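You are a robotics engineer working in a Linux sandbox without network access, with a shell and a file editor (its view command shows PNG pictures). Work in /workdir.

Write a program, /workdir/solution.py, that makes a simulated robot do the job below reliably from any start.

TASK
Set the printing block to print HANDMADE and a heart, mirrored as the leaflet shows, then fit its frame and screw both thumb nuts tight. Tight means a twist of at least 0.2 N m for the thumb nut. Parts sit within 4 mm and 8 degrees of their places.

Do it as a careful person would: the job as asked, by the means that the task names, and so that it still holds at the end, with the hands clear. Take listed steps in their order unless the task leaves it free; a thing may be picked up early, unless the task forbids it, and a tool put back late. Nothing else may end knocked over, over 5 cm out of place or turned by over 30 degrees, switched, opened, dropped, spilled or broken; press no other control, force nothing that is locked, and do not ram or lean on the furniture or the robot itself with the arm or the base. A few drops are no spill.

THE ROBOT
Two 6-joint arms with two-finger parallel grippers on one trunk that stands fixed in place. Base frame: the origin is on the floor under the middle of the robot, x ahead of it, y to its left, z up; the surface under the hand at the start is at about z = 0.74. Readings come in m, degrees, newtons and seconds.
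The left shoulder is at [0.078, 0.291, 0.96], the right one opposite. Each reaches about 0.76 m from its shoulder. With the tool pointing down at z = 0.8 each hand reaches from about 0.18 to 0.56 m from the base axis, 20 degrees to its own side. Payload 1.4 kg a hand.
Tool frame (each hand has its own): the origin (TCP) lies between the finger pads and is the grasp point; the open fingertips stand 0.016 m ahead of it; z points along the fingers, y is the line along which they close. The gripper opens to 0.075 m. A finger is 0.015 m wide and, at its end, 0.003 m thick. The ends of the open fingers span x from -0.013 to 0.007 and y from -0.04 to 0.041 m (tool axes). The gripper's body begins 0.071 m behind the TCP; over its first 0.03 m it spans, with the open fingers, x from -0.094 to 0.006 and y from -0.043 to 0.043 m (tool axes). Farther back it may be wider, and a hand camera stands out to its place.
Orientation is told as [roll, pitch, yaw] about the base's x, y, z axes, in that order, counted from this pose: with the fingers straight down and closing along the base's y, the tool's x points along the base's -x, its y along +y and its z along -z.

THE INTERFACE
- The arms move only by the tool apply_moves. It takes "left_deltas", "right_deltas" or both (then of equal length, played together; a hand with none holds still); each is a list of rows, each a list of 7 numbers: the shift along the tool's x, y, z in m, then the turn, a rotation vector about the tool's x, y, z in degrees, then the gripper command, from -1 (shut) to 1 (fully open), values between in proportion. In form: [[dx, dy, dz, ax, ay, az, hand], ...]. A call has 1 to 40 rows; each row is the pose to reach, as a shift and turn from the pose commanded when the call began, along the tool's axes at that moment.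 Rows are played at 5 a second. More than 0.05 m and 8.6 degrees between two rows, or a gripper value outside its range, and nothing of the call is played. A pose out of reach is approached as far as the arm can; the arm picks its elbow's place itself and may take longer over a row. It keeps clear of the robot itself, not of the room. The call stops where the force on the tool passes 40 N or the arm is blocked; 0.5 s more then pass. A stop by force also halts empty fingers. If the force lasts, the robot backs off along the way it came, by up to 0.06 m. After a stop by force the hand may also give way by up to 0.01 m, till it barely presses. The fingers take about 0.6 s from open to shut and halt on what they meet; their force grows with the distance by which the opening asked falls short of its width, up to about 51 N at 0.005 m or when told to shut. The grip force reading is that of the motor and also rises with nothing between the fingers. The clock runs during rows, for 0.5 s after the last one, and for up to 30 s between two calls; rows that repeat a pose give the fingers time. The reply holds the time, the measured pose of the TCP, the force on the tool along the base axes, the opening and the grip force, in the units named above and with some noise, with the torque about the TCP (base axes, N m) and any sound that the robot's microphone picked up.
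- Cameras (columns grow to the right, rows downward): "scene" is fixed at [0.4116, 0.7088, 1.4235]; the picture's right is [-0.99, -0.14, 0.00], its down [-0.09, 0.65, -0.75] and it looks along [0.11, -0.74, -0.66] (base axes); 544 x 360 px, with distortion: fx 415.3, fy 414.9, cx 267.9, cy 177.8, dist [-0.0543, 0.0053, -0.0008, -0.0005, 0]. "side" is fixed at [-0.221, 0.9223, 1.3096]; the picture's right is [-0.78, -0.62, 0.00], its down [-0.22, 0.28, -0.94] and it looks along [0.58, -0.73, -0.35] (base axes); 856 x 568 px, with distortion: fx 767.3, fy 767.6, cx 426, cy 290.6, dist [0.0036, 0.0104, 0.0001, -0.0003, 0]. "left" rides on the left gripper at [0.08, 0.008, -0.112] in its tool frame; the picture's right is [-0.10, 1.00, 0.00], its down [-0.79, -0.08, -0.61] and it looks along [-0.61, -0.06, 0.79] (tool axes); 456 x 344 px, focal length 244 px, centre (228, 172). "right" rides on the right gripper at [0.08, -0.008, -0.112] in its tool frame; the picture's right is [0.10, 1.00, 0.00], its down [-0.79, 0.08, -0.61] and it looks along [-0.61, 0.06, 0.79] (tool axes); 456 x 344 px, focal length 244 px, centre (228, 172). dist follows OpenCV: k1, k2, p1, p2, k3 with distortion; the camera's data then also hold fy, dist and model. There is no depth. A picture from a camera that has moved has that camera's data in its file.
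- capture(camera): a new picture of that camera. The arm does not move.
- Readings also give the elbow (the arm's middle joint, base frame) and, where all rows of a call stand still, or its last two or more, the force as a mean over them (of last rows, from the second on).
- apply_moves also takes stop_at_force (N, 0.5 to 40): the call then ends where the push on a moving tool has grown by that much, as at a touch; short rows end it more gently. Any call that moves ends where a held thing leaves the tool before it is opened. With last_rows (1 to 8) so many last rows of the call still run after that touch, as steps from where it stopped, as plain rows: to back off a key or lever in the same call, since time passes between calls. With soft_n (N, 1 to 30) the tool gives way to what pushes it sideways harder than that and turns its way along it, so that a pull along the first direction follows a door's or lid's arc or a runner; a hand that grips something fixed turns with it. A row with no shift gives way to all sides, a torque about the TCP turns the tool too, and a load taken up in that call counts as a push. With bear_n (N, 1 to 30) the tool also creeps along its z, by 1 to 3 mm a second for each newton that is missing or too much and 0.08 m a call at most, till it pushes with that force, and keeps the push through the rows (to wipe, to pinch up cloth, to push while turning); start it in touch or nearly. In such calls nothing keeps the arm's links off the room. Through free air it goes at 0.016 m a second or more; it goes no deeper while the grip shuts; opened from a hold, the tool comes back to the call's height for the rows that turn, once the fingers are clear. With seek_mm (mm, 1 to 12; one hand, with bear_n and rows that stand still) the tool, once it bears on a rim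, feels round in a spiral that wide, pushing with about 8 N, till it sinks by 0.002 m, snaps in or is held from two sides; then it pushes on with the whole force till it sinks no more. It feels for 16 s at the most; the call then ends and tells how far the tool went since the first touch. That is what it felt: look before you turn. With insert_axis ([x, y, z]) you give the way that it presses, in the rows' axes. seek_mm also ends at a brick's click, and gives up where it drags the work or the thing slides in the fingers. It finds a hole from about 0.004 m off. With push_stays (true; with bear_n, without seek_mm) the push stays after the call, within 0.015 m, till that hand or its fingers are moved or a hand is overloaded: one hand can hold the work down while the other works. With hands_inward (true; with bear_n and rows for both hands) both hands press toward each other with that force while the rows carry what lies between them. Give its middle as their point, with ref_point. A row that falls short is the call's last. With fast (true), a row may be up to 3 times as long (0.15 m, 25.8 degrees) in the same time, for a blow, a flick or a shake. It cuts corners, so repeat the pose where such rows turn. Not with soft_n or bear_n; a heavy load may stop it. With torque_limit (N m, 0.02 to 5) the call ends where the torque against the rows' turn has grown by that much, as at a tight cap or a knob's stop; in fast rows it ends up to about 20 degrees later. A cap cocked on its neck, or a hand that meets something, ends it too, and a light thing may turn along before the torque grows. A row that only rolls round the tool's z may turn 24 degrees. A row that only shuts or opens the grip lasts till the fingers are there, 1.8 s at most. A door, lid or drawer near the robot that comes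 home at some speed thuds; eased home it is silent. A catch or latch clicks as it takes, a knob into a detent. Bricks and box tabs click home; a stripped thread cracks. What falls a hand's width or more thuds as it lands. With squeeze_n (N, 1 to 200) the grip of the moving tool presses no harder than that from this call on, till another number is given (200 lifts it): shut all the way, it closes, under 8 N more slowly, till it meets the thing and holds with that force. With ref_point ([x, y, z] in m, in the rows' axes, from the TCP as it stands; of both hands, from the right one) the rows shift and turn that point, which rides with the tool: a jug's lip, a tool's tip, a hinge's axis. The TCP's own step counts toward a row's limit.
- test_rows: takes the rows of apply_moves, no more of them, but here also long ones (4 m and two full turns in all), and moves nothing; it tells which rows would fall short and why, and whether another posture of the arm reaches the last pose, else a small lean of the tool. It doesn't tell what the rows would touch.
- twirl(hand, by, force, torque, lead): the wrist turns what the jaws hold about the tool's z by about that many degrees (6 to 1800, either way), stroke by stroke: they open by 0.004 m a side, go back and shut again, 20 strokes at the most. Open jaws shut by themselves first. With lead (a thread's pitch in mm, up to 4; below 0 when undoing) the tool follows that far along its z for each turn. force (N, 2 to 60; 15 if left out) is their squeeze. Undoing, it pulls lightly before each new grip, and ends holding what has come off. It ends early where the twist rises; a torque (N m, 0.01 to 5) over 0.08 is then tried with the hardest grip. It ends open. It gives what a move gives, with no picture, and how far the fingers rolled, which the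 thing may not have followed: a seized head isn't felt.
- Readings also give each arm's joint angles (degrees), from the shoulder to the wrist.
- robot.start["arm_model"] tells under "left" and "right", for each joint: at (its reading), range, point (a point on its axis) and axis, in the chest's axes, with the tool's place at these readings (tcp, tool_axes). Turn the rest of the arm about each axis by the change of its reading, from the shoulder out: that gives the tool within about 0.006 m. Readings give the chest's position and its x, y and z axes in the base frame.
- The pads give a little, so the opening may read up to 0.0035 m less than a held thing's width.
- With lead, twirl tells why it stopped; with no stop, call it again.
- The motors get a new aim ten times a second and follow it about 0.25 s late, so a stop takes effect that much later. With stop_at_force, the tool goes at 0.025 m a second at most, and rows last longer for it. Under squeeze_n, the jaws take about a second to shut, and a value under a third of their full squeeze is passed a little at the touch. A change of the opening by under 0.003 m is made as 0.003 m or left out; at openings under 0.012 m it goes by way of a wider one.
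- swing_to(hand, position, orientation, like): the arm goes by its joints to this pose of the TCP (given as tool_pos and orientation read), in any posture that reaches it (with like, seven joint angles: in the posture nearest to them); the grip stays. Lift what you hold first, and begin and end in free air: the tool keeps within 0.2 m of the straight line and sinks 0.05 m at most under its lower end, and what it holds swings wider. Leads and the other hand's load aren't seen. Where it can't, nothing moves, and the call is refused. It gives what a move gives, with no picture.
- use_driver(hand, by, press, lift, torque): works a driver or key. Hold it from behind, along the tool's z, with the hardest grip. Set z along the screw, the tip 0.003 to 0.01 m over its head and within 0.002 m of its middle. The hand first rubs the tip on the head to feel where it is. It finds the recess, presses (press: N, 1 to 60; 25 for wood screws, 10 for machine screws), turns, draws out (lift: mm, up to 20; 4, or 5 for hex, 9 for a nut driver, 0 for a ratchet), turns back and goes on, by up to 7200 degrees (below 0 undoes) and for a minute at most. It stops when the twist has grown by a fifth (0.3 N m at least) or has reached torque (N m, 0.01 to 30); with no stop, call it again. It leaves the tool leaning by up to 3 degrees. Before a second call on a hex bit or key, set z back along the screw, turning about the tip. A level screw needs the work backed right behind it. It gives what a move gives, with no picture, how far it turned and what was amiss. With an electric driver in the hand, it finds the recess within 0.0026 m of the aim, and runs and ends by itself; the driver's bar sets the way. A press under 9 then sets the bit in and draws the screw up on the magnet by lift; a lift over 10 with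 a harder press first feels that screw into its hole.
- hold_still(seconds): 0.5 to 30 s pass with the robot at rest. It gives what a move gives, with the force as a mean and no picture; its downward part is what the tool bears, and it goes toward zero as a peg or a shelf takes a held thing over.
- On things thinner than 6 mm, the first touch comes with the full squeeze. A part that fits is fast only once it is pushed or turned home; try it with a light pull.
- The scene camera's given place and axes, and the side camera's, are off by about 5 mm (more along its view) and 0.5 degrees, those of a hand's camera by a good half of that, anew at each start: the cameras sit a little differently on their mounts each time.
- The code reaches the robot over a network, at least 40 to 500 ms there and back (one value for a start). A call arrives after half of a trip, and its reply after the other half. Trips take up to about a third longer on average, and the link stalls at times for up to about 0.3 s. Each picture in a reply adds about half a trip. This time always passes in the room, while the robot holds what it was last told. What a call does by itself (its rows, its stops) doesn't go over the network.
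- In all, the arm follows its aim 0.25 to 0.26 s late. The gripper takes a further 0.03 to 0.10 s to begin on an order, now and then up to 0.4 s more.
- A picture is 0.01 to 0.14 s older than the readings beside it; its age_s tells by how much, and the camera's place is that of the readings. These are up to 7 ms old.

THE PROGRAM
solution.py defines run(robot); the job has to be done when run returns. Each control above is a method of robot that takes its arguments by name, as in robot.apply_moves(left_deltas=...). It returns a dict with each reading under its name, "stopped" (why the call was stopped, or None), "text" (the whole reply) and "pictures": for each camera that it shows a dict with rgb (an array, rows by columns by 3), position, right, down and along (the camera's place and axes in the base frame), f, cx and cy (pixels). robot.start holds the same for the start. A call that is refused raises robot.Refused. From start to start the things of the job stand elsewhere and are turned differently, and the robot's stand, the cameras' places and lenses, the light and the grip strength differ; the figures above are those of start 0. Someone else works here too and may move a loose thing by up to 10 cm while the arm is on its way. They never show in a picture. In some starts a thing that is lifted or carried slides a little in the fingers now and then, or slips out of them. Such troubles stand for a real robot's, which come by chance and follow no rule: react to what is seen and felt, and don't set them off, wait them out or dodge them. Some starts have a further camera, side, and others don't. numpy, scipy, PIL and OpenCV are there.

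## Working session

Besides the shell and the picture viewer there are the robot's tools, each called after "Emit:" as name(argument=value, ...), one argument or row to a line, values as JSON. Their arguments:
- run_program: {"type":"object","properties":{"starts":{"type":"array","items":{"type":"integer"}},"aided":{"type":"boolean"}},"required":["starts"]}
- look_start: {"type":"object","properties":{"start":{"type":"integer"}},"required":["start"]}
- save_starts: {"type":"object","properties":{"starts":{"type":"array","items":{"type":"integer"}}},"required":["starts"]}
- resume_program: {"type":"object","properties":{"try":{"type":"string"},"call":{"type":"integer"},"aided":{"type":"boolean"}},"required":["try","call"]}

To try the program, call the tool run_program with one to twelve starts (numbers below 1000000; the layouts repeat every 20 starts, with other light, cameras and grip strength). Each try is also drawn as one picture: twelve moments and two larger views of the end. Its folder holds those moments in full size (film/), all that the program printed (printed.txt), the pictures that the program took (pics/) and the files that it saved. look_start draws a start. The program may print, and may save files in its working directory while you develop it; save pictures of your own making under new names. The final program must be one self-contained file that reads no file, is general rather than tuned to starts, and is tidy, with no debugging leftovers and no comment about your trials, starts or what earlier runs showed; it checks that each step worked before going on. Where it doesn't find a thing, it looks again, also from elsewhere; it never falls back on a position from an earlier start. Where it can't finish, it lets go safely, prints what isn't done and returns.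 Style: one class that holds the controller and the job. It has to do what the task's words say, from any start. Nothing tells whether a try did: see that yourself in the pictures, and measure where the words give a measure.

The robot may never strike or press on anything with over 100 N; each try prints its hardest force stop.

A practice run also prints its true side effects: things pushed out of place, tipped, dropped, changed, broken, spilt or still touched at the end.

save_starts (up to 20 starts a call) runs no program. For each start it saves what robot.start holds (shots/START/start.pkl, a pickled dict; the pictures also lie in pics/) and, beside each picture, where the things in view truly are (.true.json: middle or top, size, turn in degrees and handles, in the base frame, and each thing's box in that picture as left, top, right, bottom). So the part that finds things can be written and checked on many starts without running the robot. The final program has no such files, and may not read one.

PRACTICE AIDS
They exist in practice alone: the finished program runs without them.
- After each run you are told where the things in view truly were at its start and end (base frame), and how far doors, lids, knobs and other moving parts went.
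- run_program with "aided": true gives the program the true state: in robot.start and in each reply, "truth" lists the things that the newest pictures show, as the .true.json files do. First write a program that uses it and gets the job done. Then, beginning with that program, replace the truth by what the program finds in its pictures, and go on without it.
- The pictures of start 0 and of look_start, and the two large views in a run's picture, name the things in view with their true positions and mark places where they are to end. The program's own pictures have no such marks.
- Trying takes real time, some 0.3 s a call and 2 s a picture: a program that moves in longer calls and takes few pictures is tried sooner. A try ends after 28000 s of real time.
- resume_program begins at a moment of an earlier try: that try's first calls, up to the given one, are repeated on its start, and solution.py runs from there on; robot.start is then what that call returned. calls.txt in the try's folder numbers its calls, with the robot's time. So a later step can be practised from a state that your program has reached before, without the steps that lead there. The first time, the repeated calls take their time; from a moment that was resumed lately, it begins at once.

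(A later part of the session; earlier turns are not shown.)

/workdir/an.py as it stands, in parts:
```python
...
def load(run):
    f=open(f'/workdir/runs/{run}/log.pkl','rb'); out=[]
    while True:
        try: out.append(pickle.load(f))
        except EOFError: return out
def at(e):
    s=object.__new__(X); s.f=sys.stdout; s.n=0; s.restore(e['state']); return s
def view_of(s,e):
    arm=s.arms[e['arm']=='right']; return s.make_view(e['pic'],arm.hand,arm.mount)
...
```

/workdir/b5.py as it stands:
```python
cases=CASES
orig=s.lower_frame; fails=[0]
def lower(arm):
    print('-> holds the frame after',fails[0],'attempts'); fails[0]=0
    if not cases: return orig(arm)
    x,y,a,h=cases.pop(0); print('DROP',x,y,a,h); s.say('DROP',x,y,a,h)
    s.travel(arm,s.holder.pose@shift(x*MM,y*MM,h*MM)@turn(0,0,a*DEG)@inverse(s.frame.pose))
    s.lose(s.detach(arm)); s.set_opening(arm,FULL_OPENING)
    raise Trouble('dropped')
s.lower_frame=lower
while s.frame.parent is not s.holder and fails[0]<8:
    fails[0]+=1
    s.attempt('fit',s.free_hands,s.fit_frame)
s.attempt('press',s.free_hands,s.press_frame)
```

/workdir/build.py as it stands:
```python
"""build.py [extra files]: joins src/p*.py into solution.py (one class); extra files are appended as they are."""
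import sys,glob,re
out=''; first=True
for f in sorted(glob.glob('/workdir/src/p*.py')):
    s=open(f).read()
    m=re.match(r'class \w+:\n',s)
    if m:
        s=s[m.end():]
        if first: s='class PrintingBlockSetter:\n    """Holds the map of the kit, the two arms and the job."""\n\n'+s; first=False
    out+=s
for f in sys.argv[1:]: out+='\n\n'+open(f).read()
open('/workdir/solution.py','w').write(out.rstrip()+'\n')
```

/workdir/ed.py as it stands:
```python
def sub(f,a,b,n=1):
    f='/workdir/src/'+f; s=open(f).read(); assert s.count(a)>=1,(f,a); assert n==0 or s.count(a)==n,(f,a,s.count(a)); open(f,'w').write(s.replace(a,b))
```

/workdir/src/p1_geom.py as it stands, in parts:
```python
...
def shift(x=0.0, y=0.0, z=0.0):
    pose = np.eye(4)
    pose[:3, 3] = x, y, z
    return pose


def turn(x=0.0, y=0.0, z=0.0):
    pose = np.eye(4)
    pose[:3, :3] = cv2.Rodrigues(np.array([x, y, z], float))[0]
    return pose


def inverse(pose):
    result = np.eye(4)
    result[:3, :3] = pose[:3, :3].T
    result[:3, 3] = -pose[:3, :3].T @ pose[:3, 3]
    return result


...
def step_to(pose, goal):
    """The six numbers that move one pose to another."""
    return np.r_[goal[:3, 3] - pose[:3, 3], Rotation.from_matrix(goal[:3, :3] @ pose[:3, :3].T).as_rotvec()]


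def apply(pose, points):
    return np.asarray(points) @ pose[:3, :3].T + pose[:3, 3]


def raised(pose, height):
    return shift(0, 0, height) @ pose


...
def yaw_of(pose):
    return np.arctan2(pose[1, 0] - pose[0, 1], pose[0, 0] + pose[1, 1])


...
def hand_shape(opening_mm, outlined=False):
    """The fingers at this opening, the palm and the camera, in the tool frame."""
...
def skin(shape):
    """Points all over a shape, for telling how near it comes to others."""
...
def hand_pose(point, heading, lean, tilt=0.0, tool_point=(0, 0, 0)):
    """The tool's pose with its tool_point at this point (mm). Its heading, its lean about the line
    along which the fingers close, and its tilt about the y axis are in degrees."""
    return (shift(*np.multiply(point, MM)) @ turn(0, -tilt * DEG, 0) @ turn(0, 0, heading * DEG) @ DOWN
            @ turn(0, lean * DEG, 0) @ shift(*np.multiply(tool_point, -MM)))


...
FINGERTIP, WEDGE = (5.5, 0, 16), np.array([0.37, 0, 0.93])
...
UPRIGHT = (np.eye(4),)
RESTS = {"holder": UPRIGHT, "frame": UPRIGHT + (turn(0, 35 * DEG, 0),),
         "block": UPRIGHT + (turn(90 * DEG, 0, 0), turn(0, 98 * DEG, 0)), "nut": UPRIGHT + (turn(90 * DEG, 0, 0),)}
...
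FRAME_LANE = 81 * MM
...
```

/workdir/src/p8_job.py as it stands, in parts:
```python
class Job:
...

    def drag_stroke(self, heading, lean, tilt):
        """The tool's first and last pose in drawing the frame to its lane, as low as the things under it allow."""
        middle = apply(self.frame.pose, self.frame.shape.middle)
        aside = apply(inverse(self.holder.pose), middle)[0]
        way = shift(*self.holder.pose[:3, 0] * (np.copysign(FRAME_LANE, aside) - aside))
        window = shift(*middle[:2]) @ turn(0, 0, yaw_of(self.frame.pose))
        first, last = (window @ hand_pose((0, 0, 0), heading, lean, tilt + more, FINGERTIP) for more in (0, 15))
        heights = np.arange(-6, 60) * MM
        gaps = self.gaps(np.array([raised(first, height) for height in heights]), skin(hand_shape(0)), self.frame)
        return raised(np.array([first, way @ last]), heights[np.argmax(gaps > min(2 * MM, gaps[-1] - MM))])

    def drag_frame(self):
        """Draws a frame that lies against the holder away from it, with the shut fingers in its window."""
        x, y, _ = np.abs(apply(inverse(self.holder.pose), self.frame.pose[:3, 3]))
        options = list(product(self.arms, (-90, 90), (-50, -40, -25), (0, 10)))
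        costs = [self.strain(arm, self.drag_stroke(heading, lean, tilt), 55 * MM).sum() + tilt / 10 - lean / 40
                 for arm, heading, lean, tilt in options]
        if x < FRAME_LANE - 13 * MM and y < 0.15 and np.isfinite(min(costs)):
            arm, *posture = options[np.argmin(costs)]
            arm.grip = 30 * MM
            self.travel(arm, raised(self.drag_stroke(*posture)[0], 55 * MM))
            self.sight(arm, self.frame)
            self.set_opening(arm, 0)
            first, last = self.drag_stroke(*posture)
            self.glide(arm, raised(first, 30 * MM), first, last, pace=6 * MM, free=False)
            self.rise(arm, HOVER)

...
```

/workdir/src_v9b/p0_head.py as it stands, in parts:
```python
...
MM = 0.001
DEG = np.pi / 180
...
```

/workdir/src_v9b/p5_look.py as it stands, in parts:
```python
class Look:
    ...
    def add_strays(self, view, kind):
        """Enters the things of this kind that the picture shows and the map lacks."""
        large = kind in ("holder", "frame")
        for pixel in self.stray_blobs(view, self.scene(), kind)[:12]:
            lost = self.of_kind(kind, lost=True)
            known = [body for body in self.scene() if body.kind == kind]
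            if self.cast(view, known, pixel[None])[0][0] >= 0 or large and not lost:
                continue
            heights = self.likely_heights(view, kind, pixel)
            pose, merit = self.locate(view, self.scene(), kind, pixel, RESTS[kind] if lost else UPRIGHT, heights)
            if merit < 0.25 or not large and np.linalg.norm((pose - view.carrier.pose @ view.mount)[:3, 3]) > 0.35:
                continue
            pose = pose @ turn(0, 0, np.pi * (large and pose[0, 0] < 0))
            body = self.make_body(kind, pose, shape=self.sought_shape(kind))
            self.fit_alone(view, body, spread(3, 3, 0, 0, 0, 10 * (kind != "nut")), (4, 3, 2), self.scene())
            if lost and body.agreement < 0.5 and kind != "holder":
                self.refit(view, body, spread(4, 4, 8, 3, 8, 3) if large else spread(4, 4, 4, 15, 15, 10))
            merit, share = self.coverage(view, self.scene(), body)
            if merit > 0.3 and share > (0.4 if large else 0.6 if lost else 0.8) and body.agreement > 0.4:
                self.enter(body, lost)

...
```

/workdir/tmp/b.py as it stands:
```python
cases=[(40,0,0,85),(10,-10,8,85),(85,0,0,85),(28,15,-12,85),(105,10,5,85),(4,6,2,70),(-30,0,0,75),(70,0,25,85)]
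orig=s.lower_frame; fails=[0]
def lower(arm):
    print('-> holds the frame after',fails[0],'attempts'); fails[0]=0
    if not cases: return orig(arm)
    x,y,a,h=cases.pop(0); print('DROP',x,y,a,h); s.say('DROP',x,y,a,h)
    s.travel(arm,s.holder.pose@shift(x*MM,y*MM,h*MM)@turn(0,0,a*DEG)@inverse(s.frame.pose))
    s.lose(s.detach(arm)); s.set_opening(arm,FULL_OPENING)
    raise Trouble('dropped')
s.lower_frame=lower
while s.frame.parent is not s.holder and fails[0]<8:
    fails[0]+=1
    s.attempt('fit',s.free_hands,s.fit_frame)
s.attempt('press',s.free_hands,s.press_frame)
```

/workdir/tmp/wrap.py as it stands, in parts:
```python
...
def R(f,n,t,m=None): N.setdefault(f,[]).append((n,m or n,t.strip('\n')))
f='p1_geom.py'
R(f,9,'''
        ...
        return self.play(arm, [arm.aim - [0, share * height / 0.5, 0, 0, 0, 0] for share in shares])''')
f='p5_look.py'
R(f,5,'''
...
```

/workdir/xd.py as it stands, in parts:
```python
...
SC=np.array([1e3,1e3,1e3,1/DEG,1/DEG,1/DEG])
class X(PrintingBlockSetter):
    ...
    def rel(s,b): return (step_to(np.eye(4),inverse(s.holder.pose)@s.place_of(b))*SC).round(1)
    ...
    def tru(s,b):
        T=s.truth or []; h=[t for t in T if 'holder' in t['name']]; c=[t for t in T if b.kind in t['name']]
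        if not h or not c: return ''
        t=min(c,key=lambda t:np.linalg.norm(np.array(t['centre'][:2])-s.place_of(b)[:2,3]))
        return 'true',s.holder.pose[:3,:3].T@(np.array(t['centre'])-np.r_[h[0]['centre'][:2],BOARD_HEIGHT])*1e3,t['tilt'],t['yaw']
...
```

View /workdir/tmp/o.png

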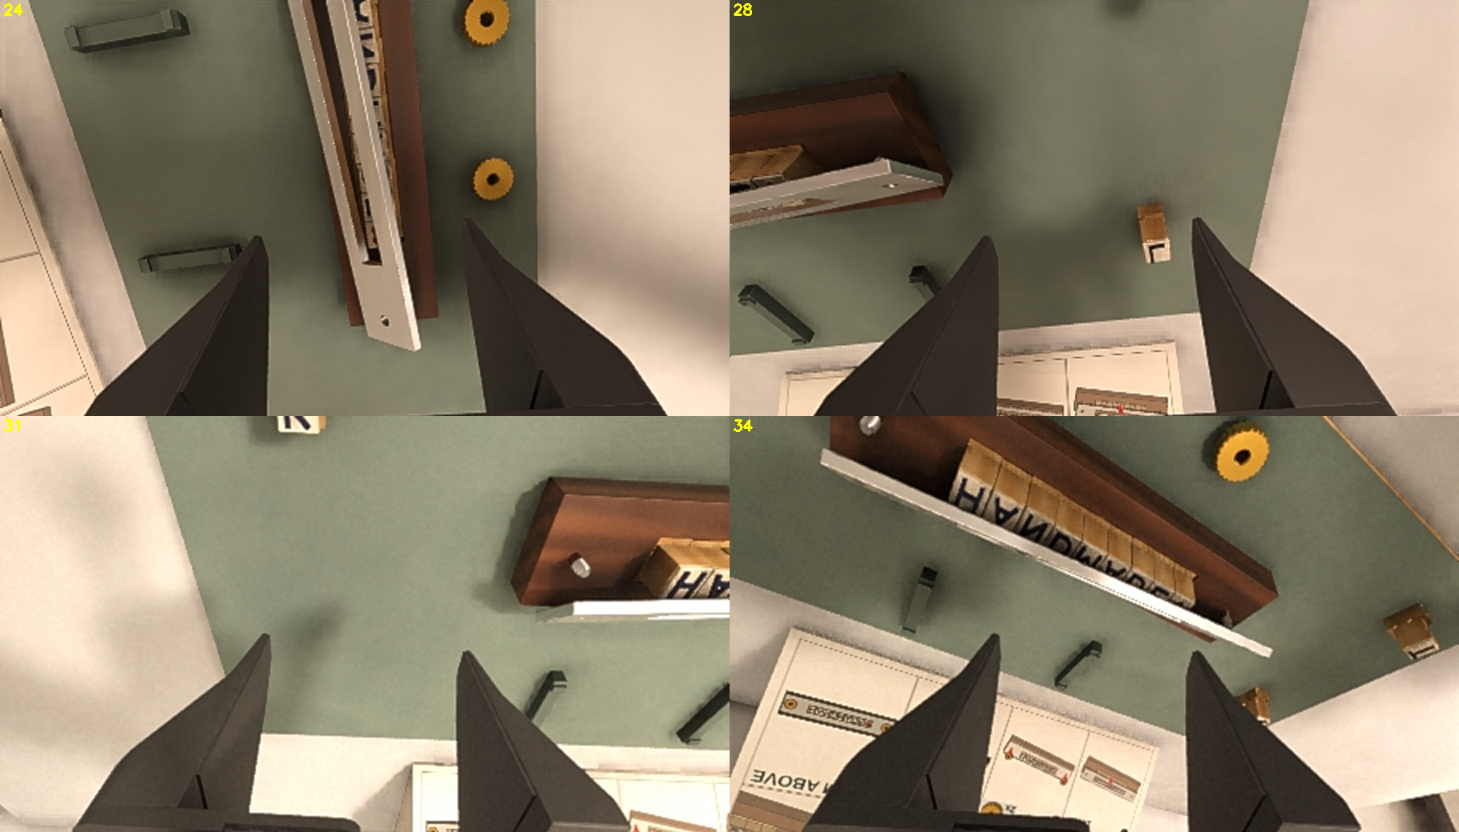

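```bash
cd /workdir && cat > t44.py <<'E'
exec(open('an.py').read())
np.set_printoptions(precision=2,suppress=True)
run=sys.argv[1]
L=[e for e in load(run) if 'pic' in e]
for i in map(int,sys.argv[2:]):
    e=L[i-1]; s=at(e); s.truth=e['truth']; v=view_of(s,e); s.frame.lost=True
    print('---',i,s.tru(s.frame))
    lo=s.locate; rf=s.refit; cv=s.coverage
    def locate(*a):
        r=lo(*a); print('  locate',a[3],a[5],(step_to(np.eye(4),inverse(s.holder.pose)@r[0])*SC),round(r[1],2)); return r
    def refit(view,b,c):
        a=b.agreement; rf(view,b,c); print('  refit',round(a,2),'->',s.rel(b),b.shown,round(b.agreement,2))
    def coverage(view,B,b):
        r=cv(view,B,b); print('  cov',np.round(r,2),b.shown,round(b.agreement,2)); return r
    s.locate,s.refit,s.coverage=locate,refit,coverage
    t=time.time(); s.add_strays(v,'frame'); print('  found',not s.frame.lost,s.rel(s.frame),'%.1fs'%(time.time()-t))
E
python3 build.py xd.py; python3 t44.py 046_start119 24 28 34 35 3 8; python3 t44.py 045_start206 3 12 16
```

```text
--- 24 ('true', array([11.38,  7.45, 42.  ]), 48, -83.0)
  locate [221.75 129.59] [-0.0, 0.024, 0.039, 0.046, 0.012] [ 9.36 15.09 23.99 -0.   -0.    1.69] 0.16
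  found False [ 2.8  6.8 68.4  0.4  0.2  2.1] 3.2s
--- 28 ('true', array([11.35,  7.49, 42.  ]), 48, -83.0)
  found False [ 3.6  7.  68.4  0.4  0.2  2.3] 0.3s
--- 34 ('true', array([11.37,  7.47, 42.  ]), 48, -83.0)
  locate [132.   59.3] [-0.0, 0.024, 0.039, 0.046, 0.012] [20.8  18.25 24.53 -0.54 35.    1.72] 0.17
  found False [ 3.3  6.7 68.4  0.4  0.2  2.2] 2.2s
--- 35 ('true', array([11.13,  7.82, 42.  ]), 48, -83.0)
  found False [ 6.2  8.9 68.4  0.4  0.2  4. ] 0.2s
--- 3 ('true', array([43.19,  2.94, 17.  ]), 41, -87.0)
  locate [227.18 112.07] [-0.0, 0.024, 0.039, 0.046, 0.012] [43.6   7.24 12.53 -0.08 35.    0.26] 0.34
  cov [0.7 0.6] 111 0.65
  found True [42.9  4.  12.5 -0.  35.   0. ] 3.1s
--- 8 ('true', array([45.09,  0.82, 16.  ]), 38, -87.0)
  locate [197.43 113.28] [-0.0, 0.024, 0.039, 0.046, 0.012] [45.31  1.4  12.53 -0.07 35.    0.22] 0.4
  cov [0.69 0.7 ] 119 0.67
  found True [44.   1.1 12.5  0.  35.  -0.1] 3.2s
--- 3 ('true', array([49.98,  1.78, 15.  ]), 33, -91.0)
  locate [224.81 108.13] [-0.0, 0.012] [49.12  6.86 12.53  0.18 35.   -0.58] 0.41
  refit 0.33 -> [48.5  2.4 11.3 -0.1 32.6  0.1] 108 0.89
  cov [0.77 0.6 ] 108 0.89
  found True [48.5  2.4 11.3 -0.1 32.6  0.1] 2.1s
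--- 12 ('true', array([47.89,  7.73, 15.  ]), 35, -91.0)
  locate [214.67 109.28] [-0.0, 0.012] [47.62 20.81 12.53 -0.27 35.    0.85] 0.41
  refit 0.41 -> [46.  15.6 18.1  0.7 36.   0.6] 112 0.37
  cov [0.69 0.65] 112 0.37
  found False [31.7  7.3 73.2  0.6 -0.1  3.1] 2.2s
--- 16 ('true', array([47.89,  7.7 , 15.  ]), 35, -91.0)
  locate [210.26  66.02] [-0.0, 0.012] [ 47.69 -20.75  -0.     0.     0.    -0.66] 0.22
  found False [46.7 11.9  6.9 -1.4 30.3 -0.4] 1.3s
```

```bash
cd /workdir && grep -l "lost its part" runs/0[34]*/printed.txt | xargs grep -H "lost its part" | cut -c1-140; python3 - <<'E'
from ed import sub
sub('p1_geom.py','''"frame": UPRIGHT + (turn(0, 35 * DEG, 0),),''','''"frame": UPRIGHT + (turn(0, 35 * DEG, 0), turn(0, 48 * DEG, 0)),''')
sub('p5_look.py','''            if merit < 0.25 or not large and np.linalg.norm((pose - view.carrier.pose @ view.mount)[:3, 3]) > 0.35:
                continue
''','''            distance = np.linalg.norm((pose - view.carrier.pose @ view.mount)[:3, 3])
            if merit < (0.15 if kind == "frame" else 0.25) or not large and distance > 0.35:
                continue
''')
sub('p5_look.py','''            if lost and body.agreement < 0.5 and kind != "holder":''','''            if lost and body.agreement < (0.75 if large else 0.5) and kind != "holder":''')
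E
python3 build.py xd.py; python3 t44.py 046_start119 24 28 34 35 3 8; python3 t44.py 045_start206 3 12 16
```

```text
runs/035_start111/printed.txt:An attempt to fit the frame failed: the left hand lost its part.
runs/042_start205/printed.txt:An attempt to set the right nut on its stud failed: the right hand lost its part.
runs/042_start206/printed.txt:An attempt to fit the frame failed: the left hand lost its part.
--- 24 ('true', array([11.38,  7.45, 42.  ]), 48, -83.0)
  locate [221.75 129.59] [-0.0, 0.024, 0.039, 0.046, 0.012] [ 9.49 15.6  40.23 -1.97 47.97  4.42] 0.19
  refit 0.44 -> [ 9.4 11.8 37.7 -1.8 47.7  4.2] 90 0.5
  cov [0.88 0.63] 90 0.5
  found True [ 9.4 11.8 37.7 -1.8 47.7  4.2] 6.2s
--- 28 ('true', array([11.35,  7.49, 42.  ]), 48, -83.0)
  found False [ 3.6  7.  68.4  0.4  0.2  2.3] 0.3s
--- 34 ('true', array([11.37,  7.47, 42.  ]), 48, -83.0)
  locate [132.   59.3] [-0.0, 0.024, 0.039, 0.046, 0.012] [12.92  6.21 40.23 -1.37 47.99  3.08] 0.47
  cov [0.97 1.  ] 41 0.91
  found True [10.2  6.8 40.2 -1.9 48.   4.2] 3.7s
--- 35 ('true', array([11.13,  7.82, 42.  ]), 48, -83.0)
  found False [ 6.2  8.9 68.4  0.4  0.2  4. ] 0.1s
--- 3 ('true', array([43.19,  2.94, 17.  ]), 41, -87.0)
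  locate [227.18 112.07] [-0.0, 0.024, 0.039, 0.046, 0.012] [43.6   7.24 12.53 -0.08 35.    0.26] 0.34
  refit 0.65 -> [41.8  5.5 10.1 -0.3 39.8 -0.1] 111 0.98
  cov [0.67 0.61] 111 0.98
  found True [41.8  5.5 10.1 -0.3 39.8 -0.1] 5.8s
--- 8 ('true', array([45.09,  0.82, 16.  ]), 38, -87.0)
  locate [197.43 113.28] [-0.0, 0.024, 0.039, 0.046, 0.012] [45.31  1.4  12.53 -0.07 35.    0.22] 0.4
  refit 0.67 -> [43.2  1.4 13.3 -0.2 38.5 -0.2] 119 0.92
  cov [0.68 0.7 ] 119 0.92
  found True [43.2  1.4 13.3 -0.2 38.5 -0.2] 5.9s
--- 3 ('true', array([49.98,  1.78, 15.  ]), 33, -91.0)
  locate [224.81 108.13] [-0.0, 0.012] [49.12  6.86 12.53  0.18 35.   -0.58] 0.41
  refit 0.33 -> [48.5  2.4 11.3 -0.1 32.6  0.1] 108 0.89
  cov [0.77 0.6 ] 108 0.89
  found True [48.5  2.4 11.3 -0.1 32.6  0.1] 2.8s
--- 12 ('true', array([47.89,  7.73, 15.  ]), 35, -91.0)
  locate [214.67 109.28] [-0.0, 0.012] [47.62 20.81 12.53 -0.27 35.    0.85] 0.41
  refit 0.41 -> [46.  15.6 18.1  0.7 36.   0.6] 112 0.37
  cov [0.69 0.65] 112 0.37
  found False [31.7  7.3 73.2  0.6 -0.1  3.1] 2.7s
--- 16 ('true', array([47.89,  7.7 , 15.  ]), 35, -91.0)
  locate [210.26  66.02] [-0.0, 0.012] [ 47.69 -20.75  -0.     0.     0.    -0.66] 0.22
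  refit 0.21 -> [ 46.8 -13.1   7.8   0.5  31.2   0.2] 59 0.71
  cov [0.84 0.16] 59 0.71
  found False [46.7 11.9  6.9 -1.4 30.3 -0.4] 2.8s
```

```bash
cd /workdir && python3 - <<'E'
f='/workdir/src/p8_job.py'; t=open(f).read()
a=t.index('    def drag_stroke(self'); b=t.index('    def drag_frame(self):')
t=t[:a]+'''    def drag_stroke(self, heading, lean, tilt):
        """The tool's first and last pose in drawing the frame to its lane, as low as the things under it allow."""
        middle = apply(self.frame.pose, self.frame.shape.middle)
        aside = apply(inverse(self.holder.pose), middle)[0]
        outward, way = self.holder.pose[:3, 0] * np.sign(aside), FRAME_LANE - abs(aside)
        window = shift(*middle[:2]) @ turn(0, 0, yaw_of(self.frame.pose))
        first, last = (window @ hand_pose((0, 0, 0), heading, lean, tilt + more, FINGERTIP) for more in (0, 15))
        offsets = np.array([outward * out + [0, 0, up] for up in range(-6, 60, 2) for out in (0, 2.5, 5)]) * MM
        gaps = self.gaps(np.array([shift(*offset) @ first for offset in offsets]), skin(hand_shape(0)), self.frame)
        offset = offsets[np.argmax(gaps > min(1.2 * MM, gaps.max() - MM))]
        return np.array([shift(*offset) @ first, shift(*outward * way) @ raised(last, offset[2])])

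'''+t[b:]
open(f,'w').write(t)
E
grep -n -B8 -A12 "lost its" runs/035_start111/trace.txt | cut -c1-170 | head -40
sed 's/CASES/[(4,6,2,70),(-4,-3,-1,70),(6,0,0,85),(2,3,4,62),(-25,0,0,75),(0,12,0,70),(25,0,12,75)]/' b5.py > tmp/b.py && python3 res.py 046_start119 315 tmp/b.py
```

```text
218-191 STEP fit the frame t428 wall 530
219-191 PLAN frame None left psi -92 slant 41 tilt 10 cost 0.67 None 0.3s
220-192   move l 28 t435 miss [ 0.9 -1.2  2.  -0.2 -0.4  0.3] open 57.9 F [ 1. -0.  2.] Tz 0.02  
221-193 look 50 l True 127 1.0 inn [-1.9 -0.2  0.6  0.1  0.   0. ] 0.3s  
222-194   move l 6 t437 miss [-0.9  0.3 -1.4  0.1  0.2 -0. ] open 57.9 F [0. 0. 2.] Tz 0.04  
223-195   move l 2 t438 miss [-0.7  0.1  0.3  0.1  0.2 -0. ] open 57.9 F [-5.  1.  3.] Tz 0.03  
224-196   move l 2 t439 miss [-0.4  0.1 -0.6 -0.1 -0.  -0. ] open 43.4 F [0. 1. 6.] Tz 0.14  
225-197   move l 6 t441 miss [0. 0. 0. 0. 0. 0.] open 3.3 F [ 5. -1.  1.] Tz 0.02 stopped in row 6 (left hand): the held thing left the tool; the commanded pose is now th
226:197 TROUBLE the left hand lost its part
227-197 STEP fit the frame t441 wall 545
228-198   move l 2 t443 miss [ 0.1  0.2 -0.1  0.   0.1 -0.1] open 30.3 F [ 2. -0.  0.] Tz 0.0  
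229-199   move l 7 t445 miss [ 0.9  2.2 -1.4 -0.   0.   0.2] open 30.3 F [ 5. -2. -2.] Tz 0.06  
230-200   move l 17 t449 miss [ 0.2 -0.5  0.8  0.1 -0.1 -0. ] open 74.7 F [ 8. -2. -0.] Tz -0.08  
231-201 look 51 l True 43 1.0 inn [ 0.4 -0.1  0.6 -0.  -0.2  0.1] 2.1s  
232-201 PLAN frame None left psi -94 slant 41 tilt 12 cost 2.07 None 0.6s
233-202   move l 20 t456 miss [0.3 1.2 1.  0.  0.1 0. ] open 57.7 F [ 1. -1.  2.] Tz 0.05  
234-203 look 52 l True 123 0.98 inn [-1.   0.2 -0.3  0.   0.2 -0. ] 0.4s  
235-204   move l 5 t458 miss [ 0.8  0.5 -2.   0.1 -0.2 -0.1] open 57.7 F [-11.   2.   1.] Tz 0.07  
236-205   move l 2 t459 miss [-0.  -0.4 -0.1  0.1 -0.3 -0.2] open 57.7 F [0. 0. 2.] Tz 0.01  
237-206   move l 2 t461 miss [ 1.7 -0.5 -0.4 -0.1 -0.2 -0.2] open 43.3 F [-13.   1.   2.] Tz 0.15  
238-207   move l 6 t463 miss [-2.2  0.2 -2.7  0.2  0.8 -0.1] open 43.3 F [ 6. -1. -5.] Tz 0.01  
```

Emit:
resume_program(
  try="046_start119",
  call=315,
  aided=true,
)

```text
start 119: the program ran to its end; ended at 1457 s after 177 calls; force stops 0; side effects: none; picture: runs/047_start119/film.png
truly, at the start (base frame, m): type holder middle [0.485, 0.025, 0.768], turned -87.0 degrees; letter h block middle [0.574, -0.156, 0.766], turned -81.0 degrees; letter a block middle [0.484, 0.27, 0.766], turned -85.0 degrees; letter n block middle [0.557, 0.214, 0.766], turned -90.0 degrees; letter d block middle [0.417, 0.207, 0.766], turned -83.0 degrees; letter m block middle [0.504, -0.159, 0.766], turned -91.0 degrees; letter a block middle [0.507, -0.219, 0.766], turned -84.0 degrees; letter d block middle [0.577, -0.216, 0.766], turned 90.0 degrees; letter e block middle [0.434, -0.162, 0.766], turned 96.0 degrees; heart block middle [0.487, 0.211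, 0.766], turned 93.0 degrees; locking frame middle [0.62, 0.031, 0.763], turned -87.0 degrees; thumb nut middle [0.411, 0.066, 0.754], turned -87.0 degrees; thumb nut middle [0.415, -0.022, 0.754], turned -87.0 degrees; letter t block middle [0.414, 0.267, 0.766], turned -93.0 degrees; letter k block middle [0.437, -0.222, 0.766], turned -87.0 degrees; printing project board middle [0.53, 0.027, 0.751], turned -87.0 degrees
truly, at the end (base frame, m): type holder middle [0.477, 0.026, 0.768], turned -83.0 degrees; letter h block middle [0.484, -0.038, 0.778], turned -83.0 degrees; letter a block middle [0.483, -0.023, 0.778], turned -83.0 degrees; letter n block middle [0.481, -0.007, 0.778], turned -83.0 degrees; letter d block middle [0.479, 0.009, 0.778], turned -83.0 degrees; letter m block middle [0.477, 0.025, 0.778], turned -83.0 degrees; letter a block middle [0.474, 0.04, 0.778], turned -83.0 degrees; letter d block middle [0.472, 0.056, 0.778], turned -83.0 degrees; letter e block middle [0.47, 0.072, 0.778], turned -82.0 degrees; heart block middle [0.469, 0.088, 0.778], turned -80.0 degrees; locking frame middle [0.483, 0.027, 0.79], turned -85.0 degrees; thumb nut middle [0.41, 0.066, 0.754], turned -87.0 degrees; thumb nut middle [0.414, -0.022, 0.754], turned -87.0 degrees; printing project board middle [0.53, 0.027, 0.751], turned -87.0 degrees; letter k block middle [0.437, -0.222, 0.766], turned -87.0 degrees; letter t block middle [0.414, 0.267, 0.766], turned -93.0 degrees
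An attempt to fit failed: the frame can't be gripped where it seems to lie.
An attempt to fit failed: the frame is not seen where it should be.
An attempt to fit failed: the frame can't be gripped where it seems to lie.
-> holds the frame after 4 attempts
DROP 4 6 2 70
An attempt to fit failed: dropped.
An attempt to fit failed: the frame can't be gripped where it seems to lie.
An attempt to fit failed: the frame can't be gripped where it seems to lie.
-> holds the frame after 3 attempts
DROP -4 -3 -1 70
An attempt to fit failed: dropped.
An attempt to fit failed: the frame can't be gripped where it seems to lie.
An attempt to fit failed: the frame is not seen where it should be.
An attempt to fit failed: the frame is not seen where it should be.
An attempt to fit failed: the frame is not seen where it should be.
An attempt to press failed: the frame does not lie flat on the holder.
```

```bash
cd /workdir && grep -nE "AT frame|DROP|PLAN|TROUBLE|look|move . 3[0-9] .*open 0" runs/047_start119/trace.txt | cut -c1-175 | sed -n 1,90p
```

```text
4:318 look 1 l True 121 0.64 inn [-0.4 -0.5  0.1  0.  -0.3 -0.1] 6.6s  [('holder', None, 74, 0.56, False), ('nut', None, 11, 0.36, False), ('nut', None, 17, 0.53, False)]
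5:318 AT frame [ 9.7  8.1 37.7 -1.6 47.7  4.3] ('true', array([11.38,  7.45, 42.  ]), 48, -83.0)
6:318 NO PLAN
9:321 look 2 l True 170 0.89 inn [ 0.3 -0.3 -0.   0.  -0.   0. ] 0.1s  
11:323   move l 31 t811 miss [ 0.3  0.4 -0.   0.1  0.   0. ] open 0.0 F [ 2. -2.  1.] Tz 0.0  
13:324 TROUBLE the frame can't be gripped where it seems to lie
17:327 look 3 l True 114 0.63 inn [-0.1  0.1 -0.2  0.  -0.   0. ] 5.5s  [('nut', None, 9, 0.33, False)]
18:327 AT frame [35.4  3.7 28.2  0.1 48.  -0.2] ('true', array([40.49,  9.03, 18.  ]), 47, -87.0)
19:327 NO PLAN
22:330 look 4 l True 167 0.69 inn [ 0.6  0.1  0.4 -0.1 -0.1  0.1] 0.4s  [('frame', None, 83, 0.22, False)]
23:331 look 5 l True 169 0.69 inn [ 0.   0.1 -0.1 -0.   0.   0. ] 0.4s  [('frame', None, 85, 0.21, False)]
24:331 TROUBLE the frame is not seen where it should be
28:334 look 6 l True 95 0.6 inn [ 0.3 -0.1 -0.2 -0.   0.1  0.1] 6.7s  [('holder', None, 51, 0.58, False), ('nut', None, 8, 0.38, False), ('nut', None, 17, 0.53, False)]
29:334 AT frame [37.7  9.6 16.2 -0.1 48.   0.1] ('true', array([40.48,  9.09, 18.  ]), 47, -87.0)
30:334 NO PLAN
33:337 look 7 l True 181 0.96 inn [ 0.8  0.3  0.  -0.1  0.2  0. ] 0.1s  
35:339   move l 31 t887 miss [-4.4  1.2 -1.5  0.3  1.3 -0. ] open 0.0 F [-2. -0. -1.] Tz 0.03  
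37:340 TROUBLE the frame can't be gripped where it seems to lie
43:345 look 8 l True 97 0.85 inn [ 0.5 -0.   0.5  0.   0.3  0. ] 2.8s  [('nut', None, 7, 0.43, False), ('nut', None, 18, 0.4, False)]
44:345 AT frame [68.8  8.5 -0.  -0.   0.  -1.1] ('true', array([68.5 ,  8.69,  3.  ]), 0, -89.0)
45:345 PLAN frame None left psi -88 slant 40 tilt -0 cost 1.40 None 1.5s
48:348 look 9 l True 141 0.84 inn [0.3 0.3 0.8 0.  0.1 0. ] 0.4s  
53:353 look 10 l True 118 0.99 inn [-0.5  0.  -1.2  0.1  0.1  0. ] 0.1s ('held', 77, 1.0, array([-0.2, -0.1,  0.6,  0.3,  0.1, -0. ])) 
54:353 DROP 4 6 2 70
57:355 TROUBLE dropped
61:358 look 11 l True 118 0.6 inn [-0.6 -0.2  0.1  0.  -0.1 -0.1] 7.1s  [('holder', None, 73, 0.53, False), ('frame', None, 105, 0.5, False), ('nut', None, 9, 0.33, False), ('
62:358 AT frame [13.7 14.1 37.8 -0.5 47.5  1. ] ('true', array([15.52, 10.25, 42.  ]), 48, -86.0)
63:358 NO PLAN
66:361 look 12 l True 170 0.85 inn [ 0.3 -0.2  0.5 -0.1 -0.1  0. ] 0.1s  
68:363   move l 32 t974 miss [-1.5  1.  -1.2  0.3  0.1  0. ] open 0.0 F [ 1. -1.  2.] Tz 0.02  
70:364 TROUBLE the frame can't be gripped where it seems to lie
74:367 look 13 l True 110 0.54 inn [-0.1 -0.3  0.4  0.  -0.2  0. ] 8.3s  [('holder', None, 68, 0.6, False), ('frame', None, 0, 0.0, True), ('nut', None, 7, 0.29, False), ('nut
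77:371 look 15 l True 213 0.83 inn [-1.5 -0.5  0.5 -0.   0.1 -0.1] 1.5s  [('frame', None, 0, 0.0, True), ('nut', None, 17, 0.28, False)]
79:373 look 16 l True 113 0.91 inn [-0.3  0.6  0.1  0.1  0.1 -0. ] 0.8s  [('frame', None, 0, 0.0, True)]
81:375 look 17 l True 69 0.8 inn [ 0.2 -1.1 -0.2 -0.1 -0.  -0.1] 1.8s  [('holder', None, 11, 0.45, False), ('frame', None, 0, 0.0, True)]
84:378 look 18 r True 181 0.85 inn [-0.8  0.1  0.6  0.1  0.1 -0. ] 5.8s  [('nut', None, 17, 0.47, False)]
86:380 look 19 r True 116 0.88 inn [ 0.  -0.3  0.1  0.1  0.   0.1] 0.7s  [('frame', None, 40, 0.55, False)]
88:382 look 20 r True 46 0.85 inn [-0.   1.3 -0.1  0.   0.1 -0.1] 0.5s  
89:382 AT frame [37.  13.8 15.3  0.5 53.1  0.7] ('true', array([37.66, 12.12, 19.  ]), 54, -87.0)
90:382 NO PLAN
93:385 look 21 l True 189 0.98 inn [-0.   0.2  0.2 -0.   0.   0. ] 0.1s  
95:387   move l 31 t1062 miss [-6.   0.6 -1.2  0.2  1.4 -0.1] open 0.0 F [ 5. -4. -1.] Tz -0.01  
97:388 TROUBLE the frame can't be gripped where it seems to lie
103:393 look 22 l True 90 0.76 inn [ 0.7  0.2 -0.4  0.1  0.3  0. ] 2.7s  [('nut', None, 18, 0.45, False)]
104:393 AT frame [68.  10.9 -0.  -0.   0.  -0.5] ('true', array([67.63, 10.56,  3.  ]), 0, -88.0)
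105:393 PLAN frame None left psi -88 slant 40 tilt -0 cost 1.40 None 1.5s
108:396 look 23 l True 139 0.85 inn [0.2 0.3 0.4 0.  0.1 0.1] 0.4s  
113:401 look 24 l True 118 0.97 inn [-0.2  0.2 -0.8  0.   0.   0. ] 0.1s ('held', 77, 0.86, array([ 0.4, -0.1,  0.4,  0. ,  0.2,  0.2])) 
114:401 DROP -4 -3 -1 70
117:403 TROUBLE dropped
121:406 look 25 l True 114 0.75 inn [ 0.2 -0.2  0.5  0.   0.  -0. ] 5.7s  [('block', 'heart', 10, 0.0, False), ('block', 'D', 10, 0.0, False), ('block', 'N', 10, 0.0, False), 
122:406 AT frame [ -4.6   7.3  25.3   0.3 -20.    0.7] ('true', array([-7.99,  0.41, 42.  ]), 48, -88.0)
123:406 NO PLAN
126:409 look 26 l True 122 0.73 inn [-0.2 -0.9  0.2 -0.  -0.1 -0.1] 0.5s  [('frame', None, 24, 0.29, False), ('block', 'A', 10, 0.0, False), ('block', 'D', 10, 0.0, False), ('
127:410 look 27 l True 118 0.82 inn [-0.  -0.1 -0.   0.  -0.  -0. ] 0.4s  [('frame', None, 19, 0.42, False), ('block', 'A', 10, 0.0, False), ('block', 'D', 10, 0.0, False), ('
129:412   move l 35 t1162 miss [-0.5  1.   0.3  0.2  0.2  0.3] open 0.0 F [ 4. -3. -3.] Tz -0.06  
131:413 TROUBLE the frame can't be gripped where it seems to lie
135:416 look 28 l True 104 0.74 inn [-0.2 -0.   0.4  0.   0.1  0.1] 6.5s  [('frame', None, 0, 0.0, True), ('block', 'heart', 10, 0.0, False), ('block', 'D', 10, 0.0, False), (
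138:420 look 30 l True 73 0.92 inn [ 0.1  0.5 -0.5 -0.  -0.1  0. ] 0.4s  [('frame', None, 0, 0.0, True)]
140:422 look 31 l True 52 1.0 inn [ 0.2  0.3 -0.1 -0.  -0.1  0.1] 0.3s  [('frame', None, 0, 0.0, True)]
142:424 look 32 l True 211 0.69 inn [-0.6 -0.1  0.3  0.  -0.   0.2] 2.6s  [('holder', None, 88, 0.26, True), ('frame', None, 0, 0.0, True), ('block', 'D', 10, 0.0, False), ('b
144:426 look 33 l True 60 0.95 inn [-0.4  0.6 -0.1  0.1  0.   0. ] 1.4s  [('holder', None, 0, 0.0, True), ('frame', None, 0, 0.0, True)]
146:428 look 34 l True 58 0.9 inn [ 0.4 -0.6  0.  -0.1 -0.  -0. ] 1.4s  [('frame', None, 0, 0.0, True)]
149:431 look 35 r True 179 0.73 inn [-0.1  0.3  0.2  0.  -0.1 -0. ] 5.8s  [('holder', None, 89, 0.58, False), ('block', 'A', 10, 0.0, False), ('block', 'D', 10, 0.0, False), (
151:433 look 36 r True 106 0.78 inn [ 0.3 -0.7 -0.3 -0.1  0.  -0. ] 0.9s  [('frame', None, 45, 0.43, False)]
153:435 look 37 r True 36 0.97 inn [-0.1  1.3 -0.2  0.1 -0.   0.1] 0.5s  
154:435 AT frame [ -4.3   1.6  36.5  -0.1 -35.   -0.4] ('true', array([-7.99,  0.41, 42.  ]), 48, -88.0)
155:435 PLAN frame None left psi -97 slant 46 tilt 25 cost 1.37 None 2.3s
158:438 look 38 l True 165 0.75 inn [-0.1 -0.1  0.6 -0.  -0.1  0. ] 0.7s  [('frame', None, 54, 0.31, False)]
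159:439 look 39 l True 164 0.74 inn [-0.1 -0.1 -0.2 -0.  -0.   0. ] 0.6s  [('frame', None, 52, 0.28, False)]
160:439 TROUBLE the frame is not seen where it should be
164:442 look 40 l True 111 0.74 inn [ 0.   0.2  0.3  0.   0.  -0. ] 6.5s  [('block', 'heart', 10, 0.0, False), ('block', 'D', 10, 0.0, False), ('block', 'N', 10, 0.0, False), 
165:442 AT frame [ -4.9   7.9  24.7   0.4 -18.9   0.4] ('true', array([-7.99,  0.41, 42.  ]), 48, -88.0)
166:442 NO PLAN
169:445 look 41 l True 105 0.79 inn [ 0.1 -0.3  0.2  0.  -0.  -0. ] 0.4s  [('frame', None, 22, 0.31, False), ('block', 'A', 10, 0.0, False), ('block', 'D', 10, 0.0, False), ('
170:446 look 42 l True 127 0.77 inn [ 0.1 -0.1  0.   0.  -0.  -0. ] 0.4s  [('frame', None, 26, 0.23, False), ('block', 'A', 10, 0.0, False), ('block', 'D', 10, 0.0, False), ('
171:446 TROUBLE the frame is not seen where it should be
175:449 look 43 l True 104 0.74 inn [-0.   0.2  0.2  0.   0.1  0.1] 5.9s  [('frame', None, 0, 0.0, True), ('block', 'heart', 10, 0.0, False), ('block', 'D', 10, 0.0, False), (
178:453 look 45 l True 70 0.93 inn [ 0.2  0.1 -0.8 -0.  -0.1 -0. ] 0.4s  [('frame', None, 0, 0.0, True)]
180:455 look 46 l True 47 0.98 inn [ 0.   0.4 -0.1 -0.  -0.   0. ] 0.3s  [('frame', None, 0, 0.0, True)]
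182:457 look 47 l True 210 0.71 inn [-0.4 -0.   0.3  0.1  0.   0.1] 1.6s  [('frame', None, 0, 0.0, True), ('block', 'heart', 10, 0.0, False), ('block', 'D', 10, 0.0, False), (
184:459 look 48 l True 110 0.82 inn [-0.2  0.6 -0.1  0.1 -0.1  0. ] 6.4s  [('frame', None, 0, 0.0, True), ('block', 'heart', 10, 0.0, False)]
186:461 look 49 l True 69 0.9 inn [-0.4 -0.7  0.  -0.1  0.1 -0.1] 0.6s  [('frame', None, 0, 0.0, True)]
189:464 look 50 r True 179 0.73 inn [-0.1  0.1  0.3 -0.   0.  -0. ] 1.4s  [('holder', None, 89, 0.59, False), ('frame', None, 79, 0.56, False), ('block', 'A', 10, 0.0, False),
191:466 look 51 r True 117 0.61 inn [ 0.5 -0.4 -0.2 -0.   0.   0. ] 0.5s  [('frame', None, 44, 0.16, False), ('block', 'H', 10, 0.0, False)]
193:468 look 52 r True 39 0.87 inn [-0.1  0.2  0.1  0.   0.  -0. ] 0.5s  [('frame', None, 5, 0.0, False)]
194:468 AT frame [ 0.4  0.8 24.  -0.   0.  -0.6] ('true', array([-7.99,  0.41, 42.  ]), 48, -88.0)
195:468 PLAN frame None left psi -88 slant 40 tilt 0 cost 1.40 None 2.5s
198:471 look 53 l True 167 0.69 inn [-0.2 -0.2  0.3 -0.  -0.1  0. ] 0.4s  [('frame', None, 48, 0.0, False), ('block', 'heart', 10, 0.0, False), ('block', 'A', 10, 0.0, False),
199:472 look 54 l True 164 0.71 inn [-0.1 -0.1 -0.1 -0.  -0.   0. ] 0.4s  [('frame', None, 46, 0.03, False), ('block', 'heart', 10, 0.0, False), ('block', 'A', 10, 0.0, False)
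```

```bash
cd /workdir && ls && cat build.py && wc -l src/*.py && python3 build.py && wc -l solution.py
```

```text
an.py
b1.py
b2.py
b3.py
b4.py
b5.py
build.py
crop.py
dev.py
ed.py
ex2.py
ex3.py
exlib.py
fake.py
hk.py
kin.py
mont.py
pics
res.py
runs
shots
solution.py
solution_v9_tidy.py
src
src_v1
src_v2
src_v3
src_v4
src_v5
src_v6
src_v7
src_v8
src_v9
src_v9b
start0
t1.py
t10.py
t11.py
t12.py
t13.py
t14.py
t15.py
t16.py
t17.py
t18.py
t19.py
t2.py
t20.py
t21.py
t22.py
t23.py
t24.py
t25.py
t26.py
t27.py
t28.py
t29.py
t3.py
t30.py
t31.py
t32.py
t33.py
t4.py
t40.py
t41.py
t42.py
t43.py
t44.py
t5.py
t6.py
t7.py
t8.py
t9.py
tmp
tr.py
x1.py
x2.py
x3.py
xd.py
xs.py
xt.py
"""build.py [extra files]: joins src/p*.py into solution.py (one class); extra files are appended as they are."""
import sys,glob,re
out=''; first=True
for f in sorted(glob.glob('/workdir/src/p*.py')):
    s=open(f).read()
    m=re.match(r'class \w+:\n',s)
    if m:
        s=s[m.end():]
        if first: s='class PrintingBlockSetter:\n    """Holds the map of the kit, the two arms and the job."""\n\n'+s; first=False
    out+=s
for f in sys.argv[1:]: out+='\n\n'+open(f).read()
open('/workdir/solution.py','w').write(out.rstrip()+'\n')
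    20 src/p0_head.py
   315 src/p1_geom.py
   193 src/p2_vision.py
   185 src/p3_search.py
   211 src/p4_arms.py
   295 src/p5_look.py
   141 src/p6_plan.py
    88 src/p7_hand.py
   480 src/p8_job.py
  1928 total
1924 solution.py
```

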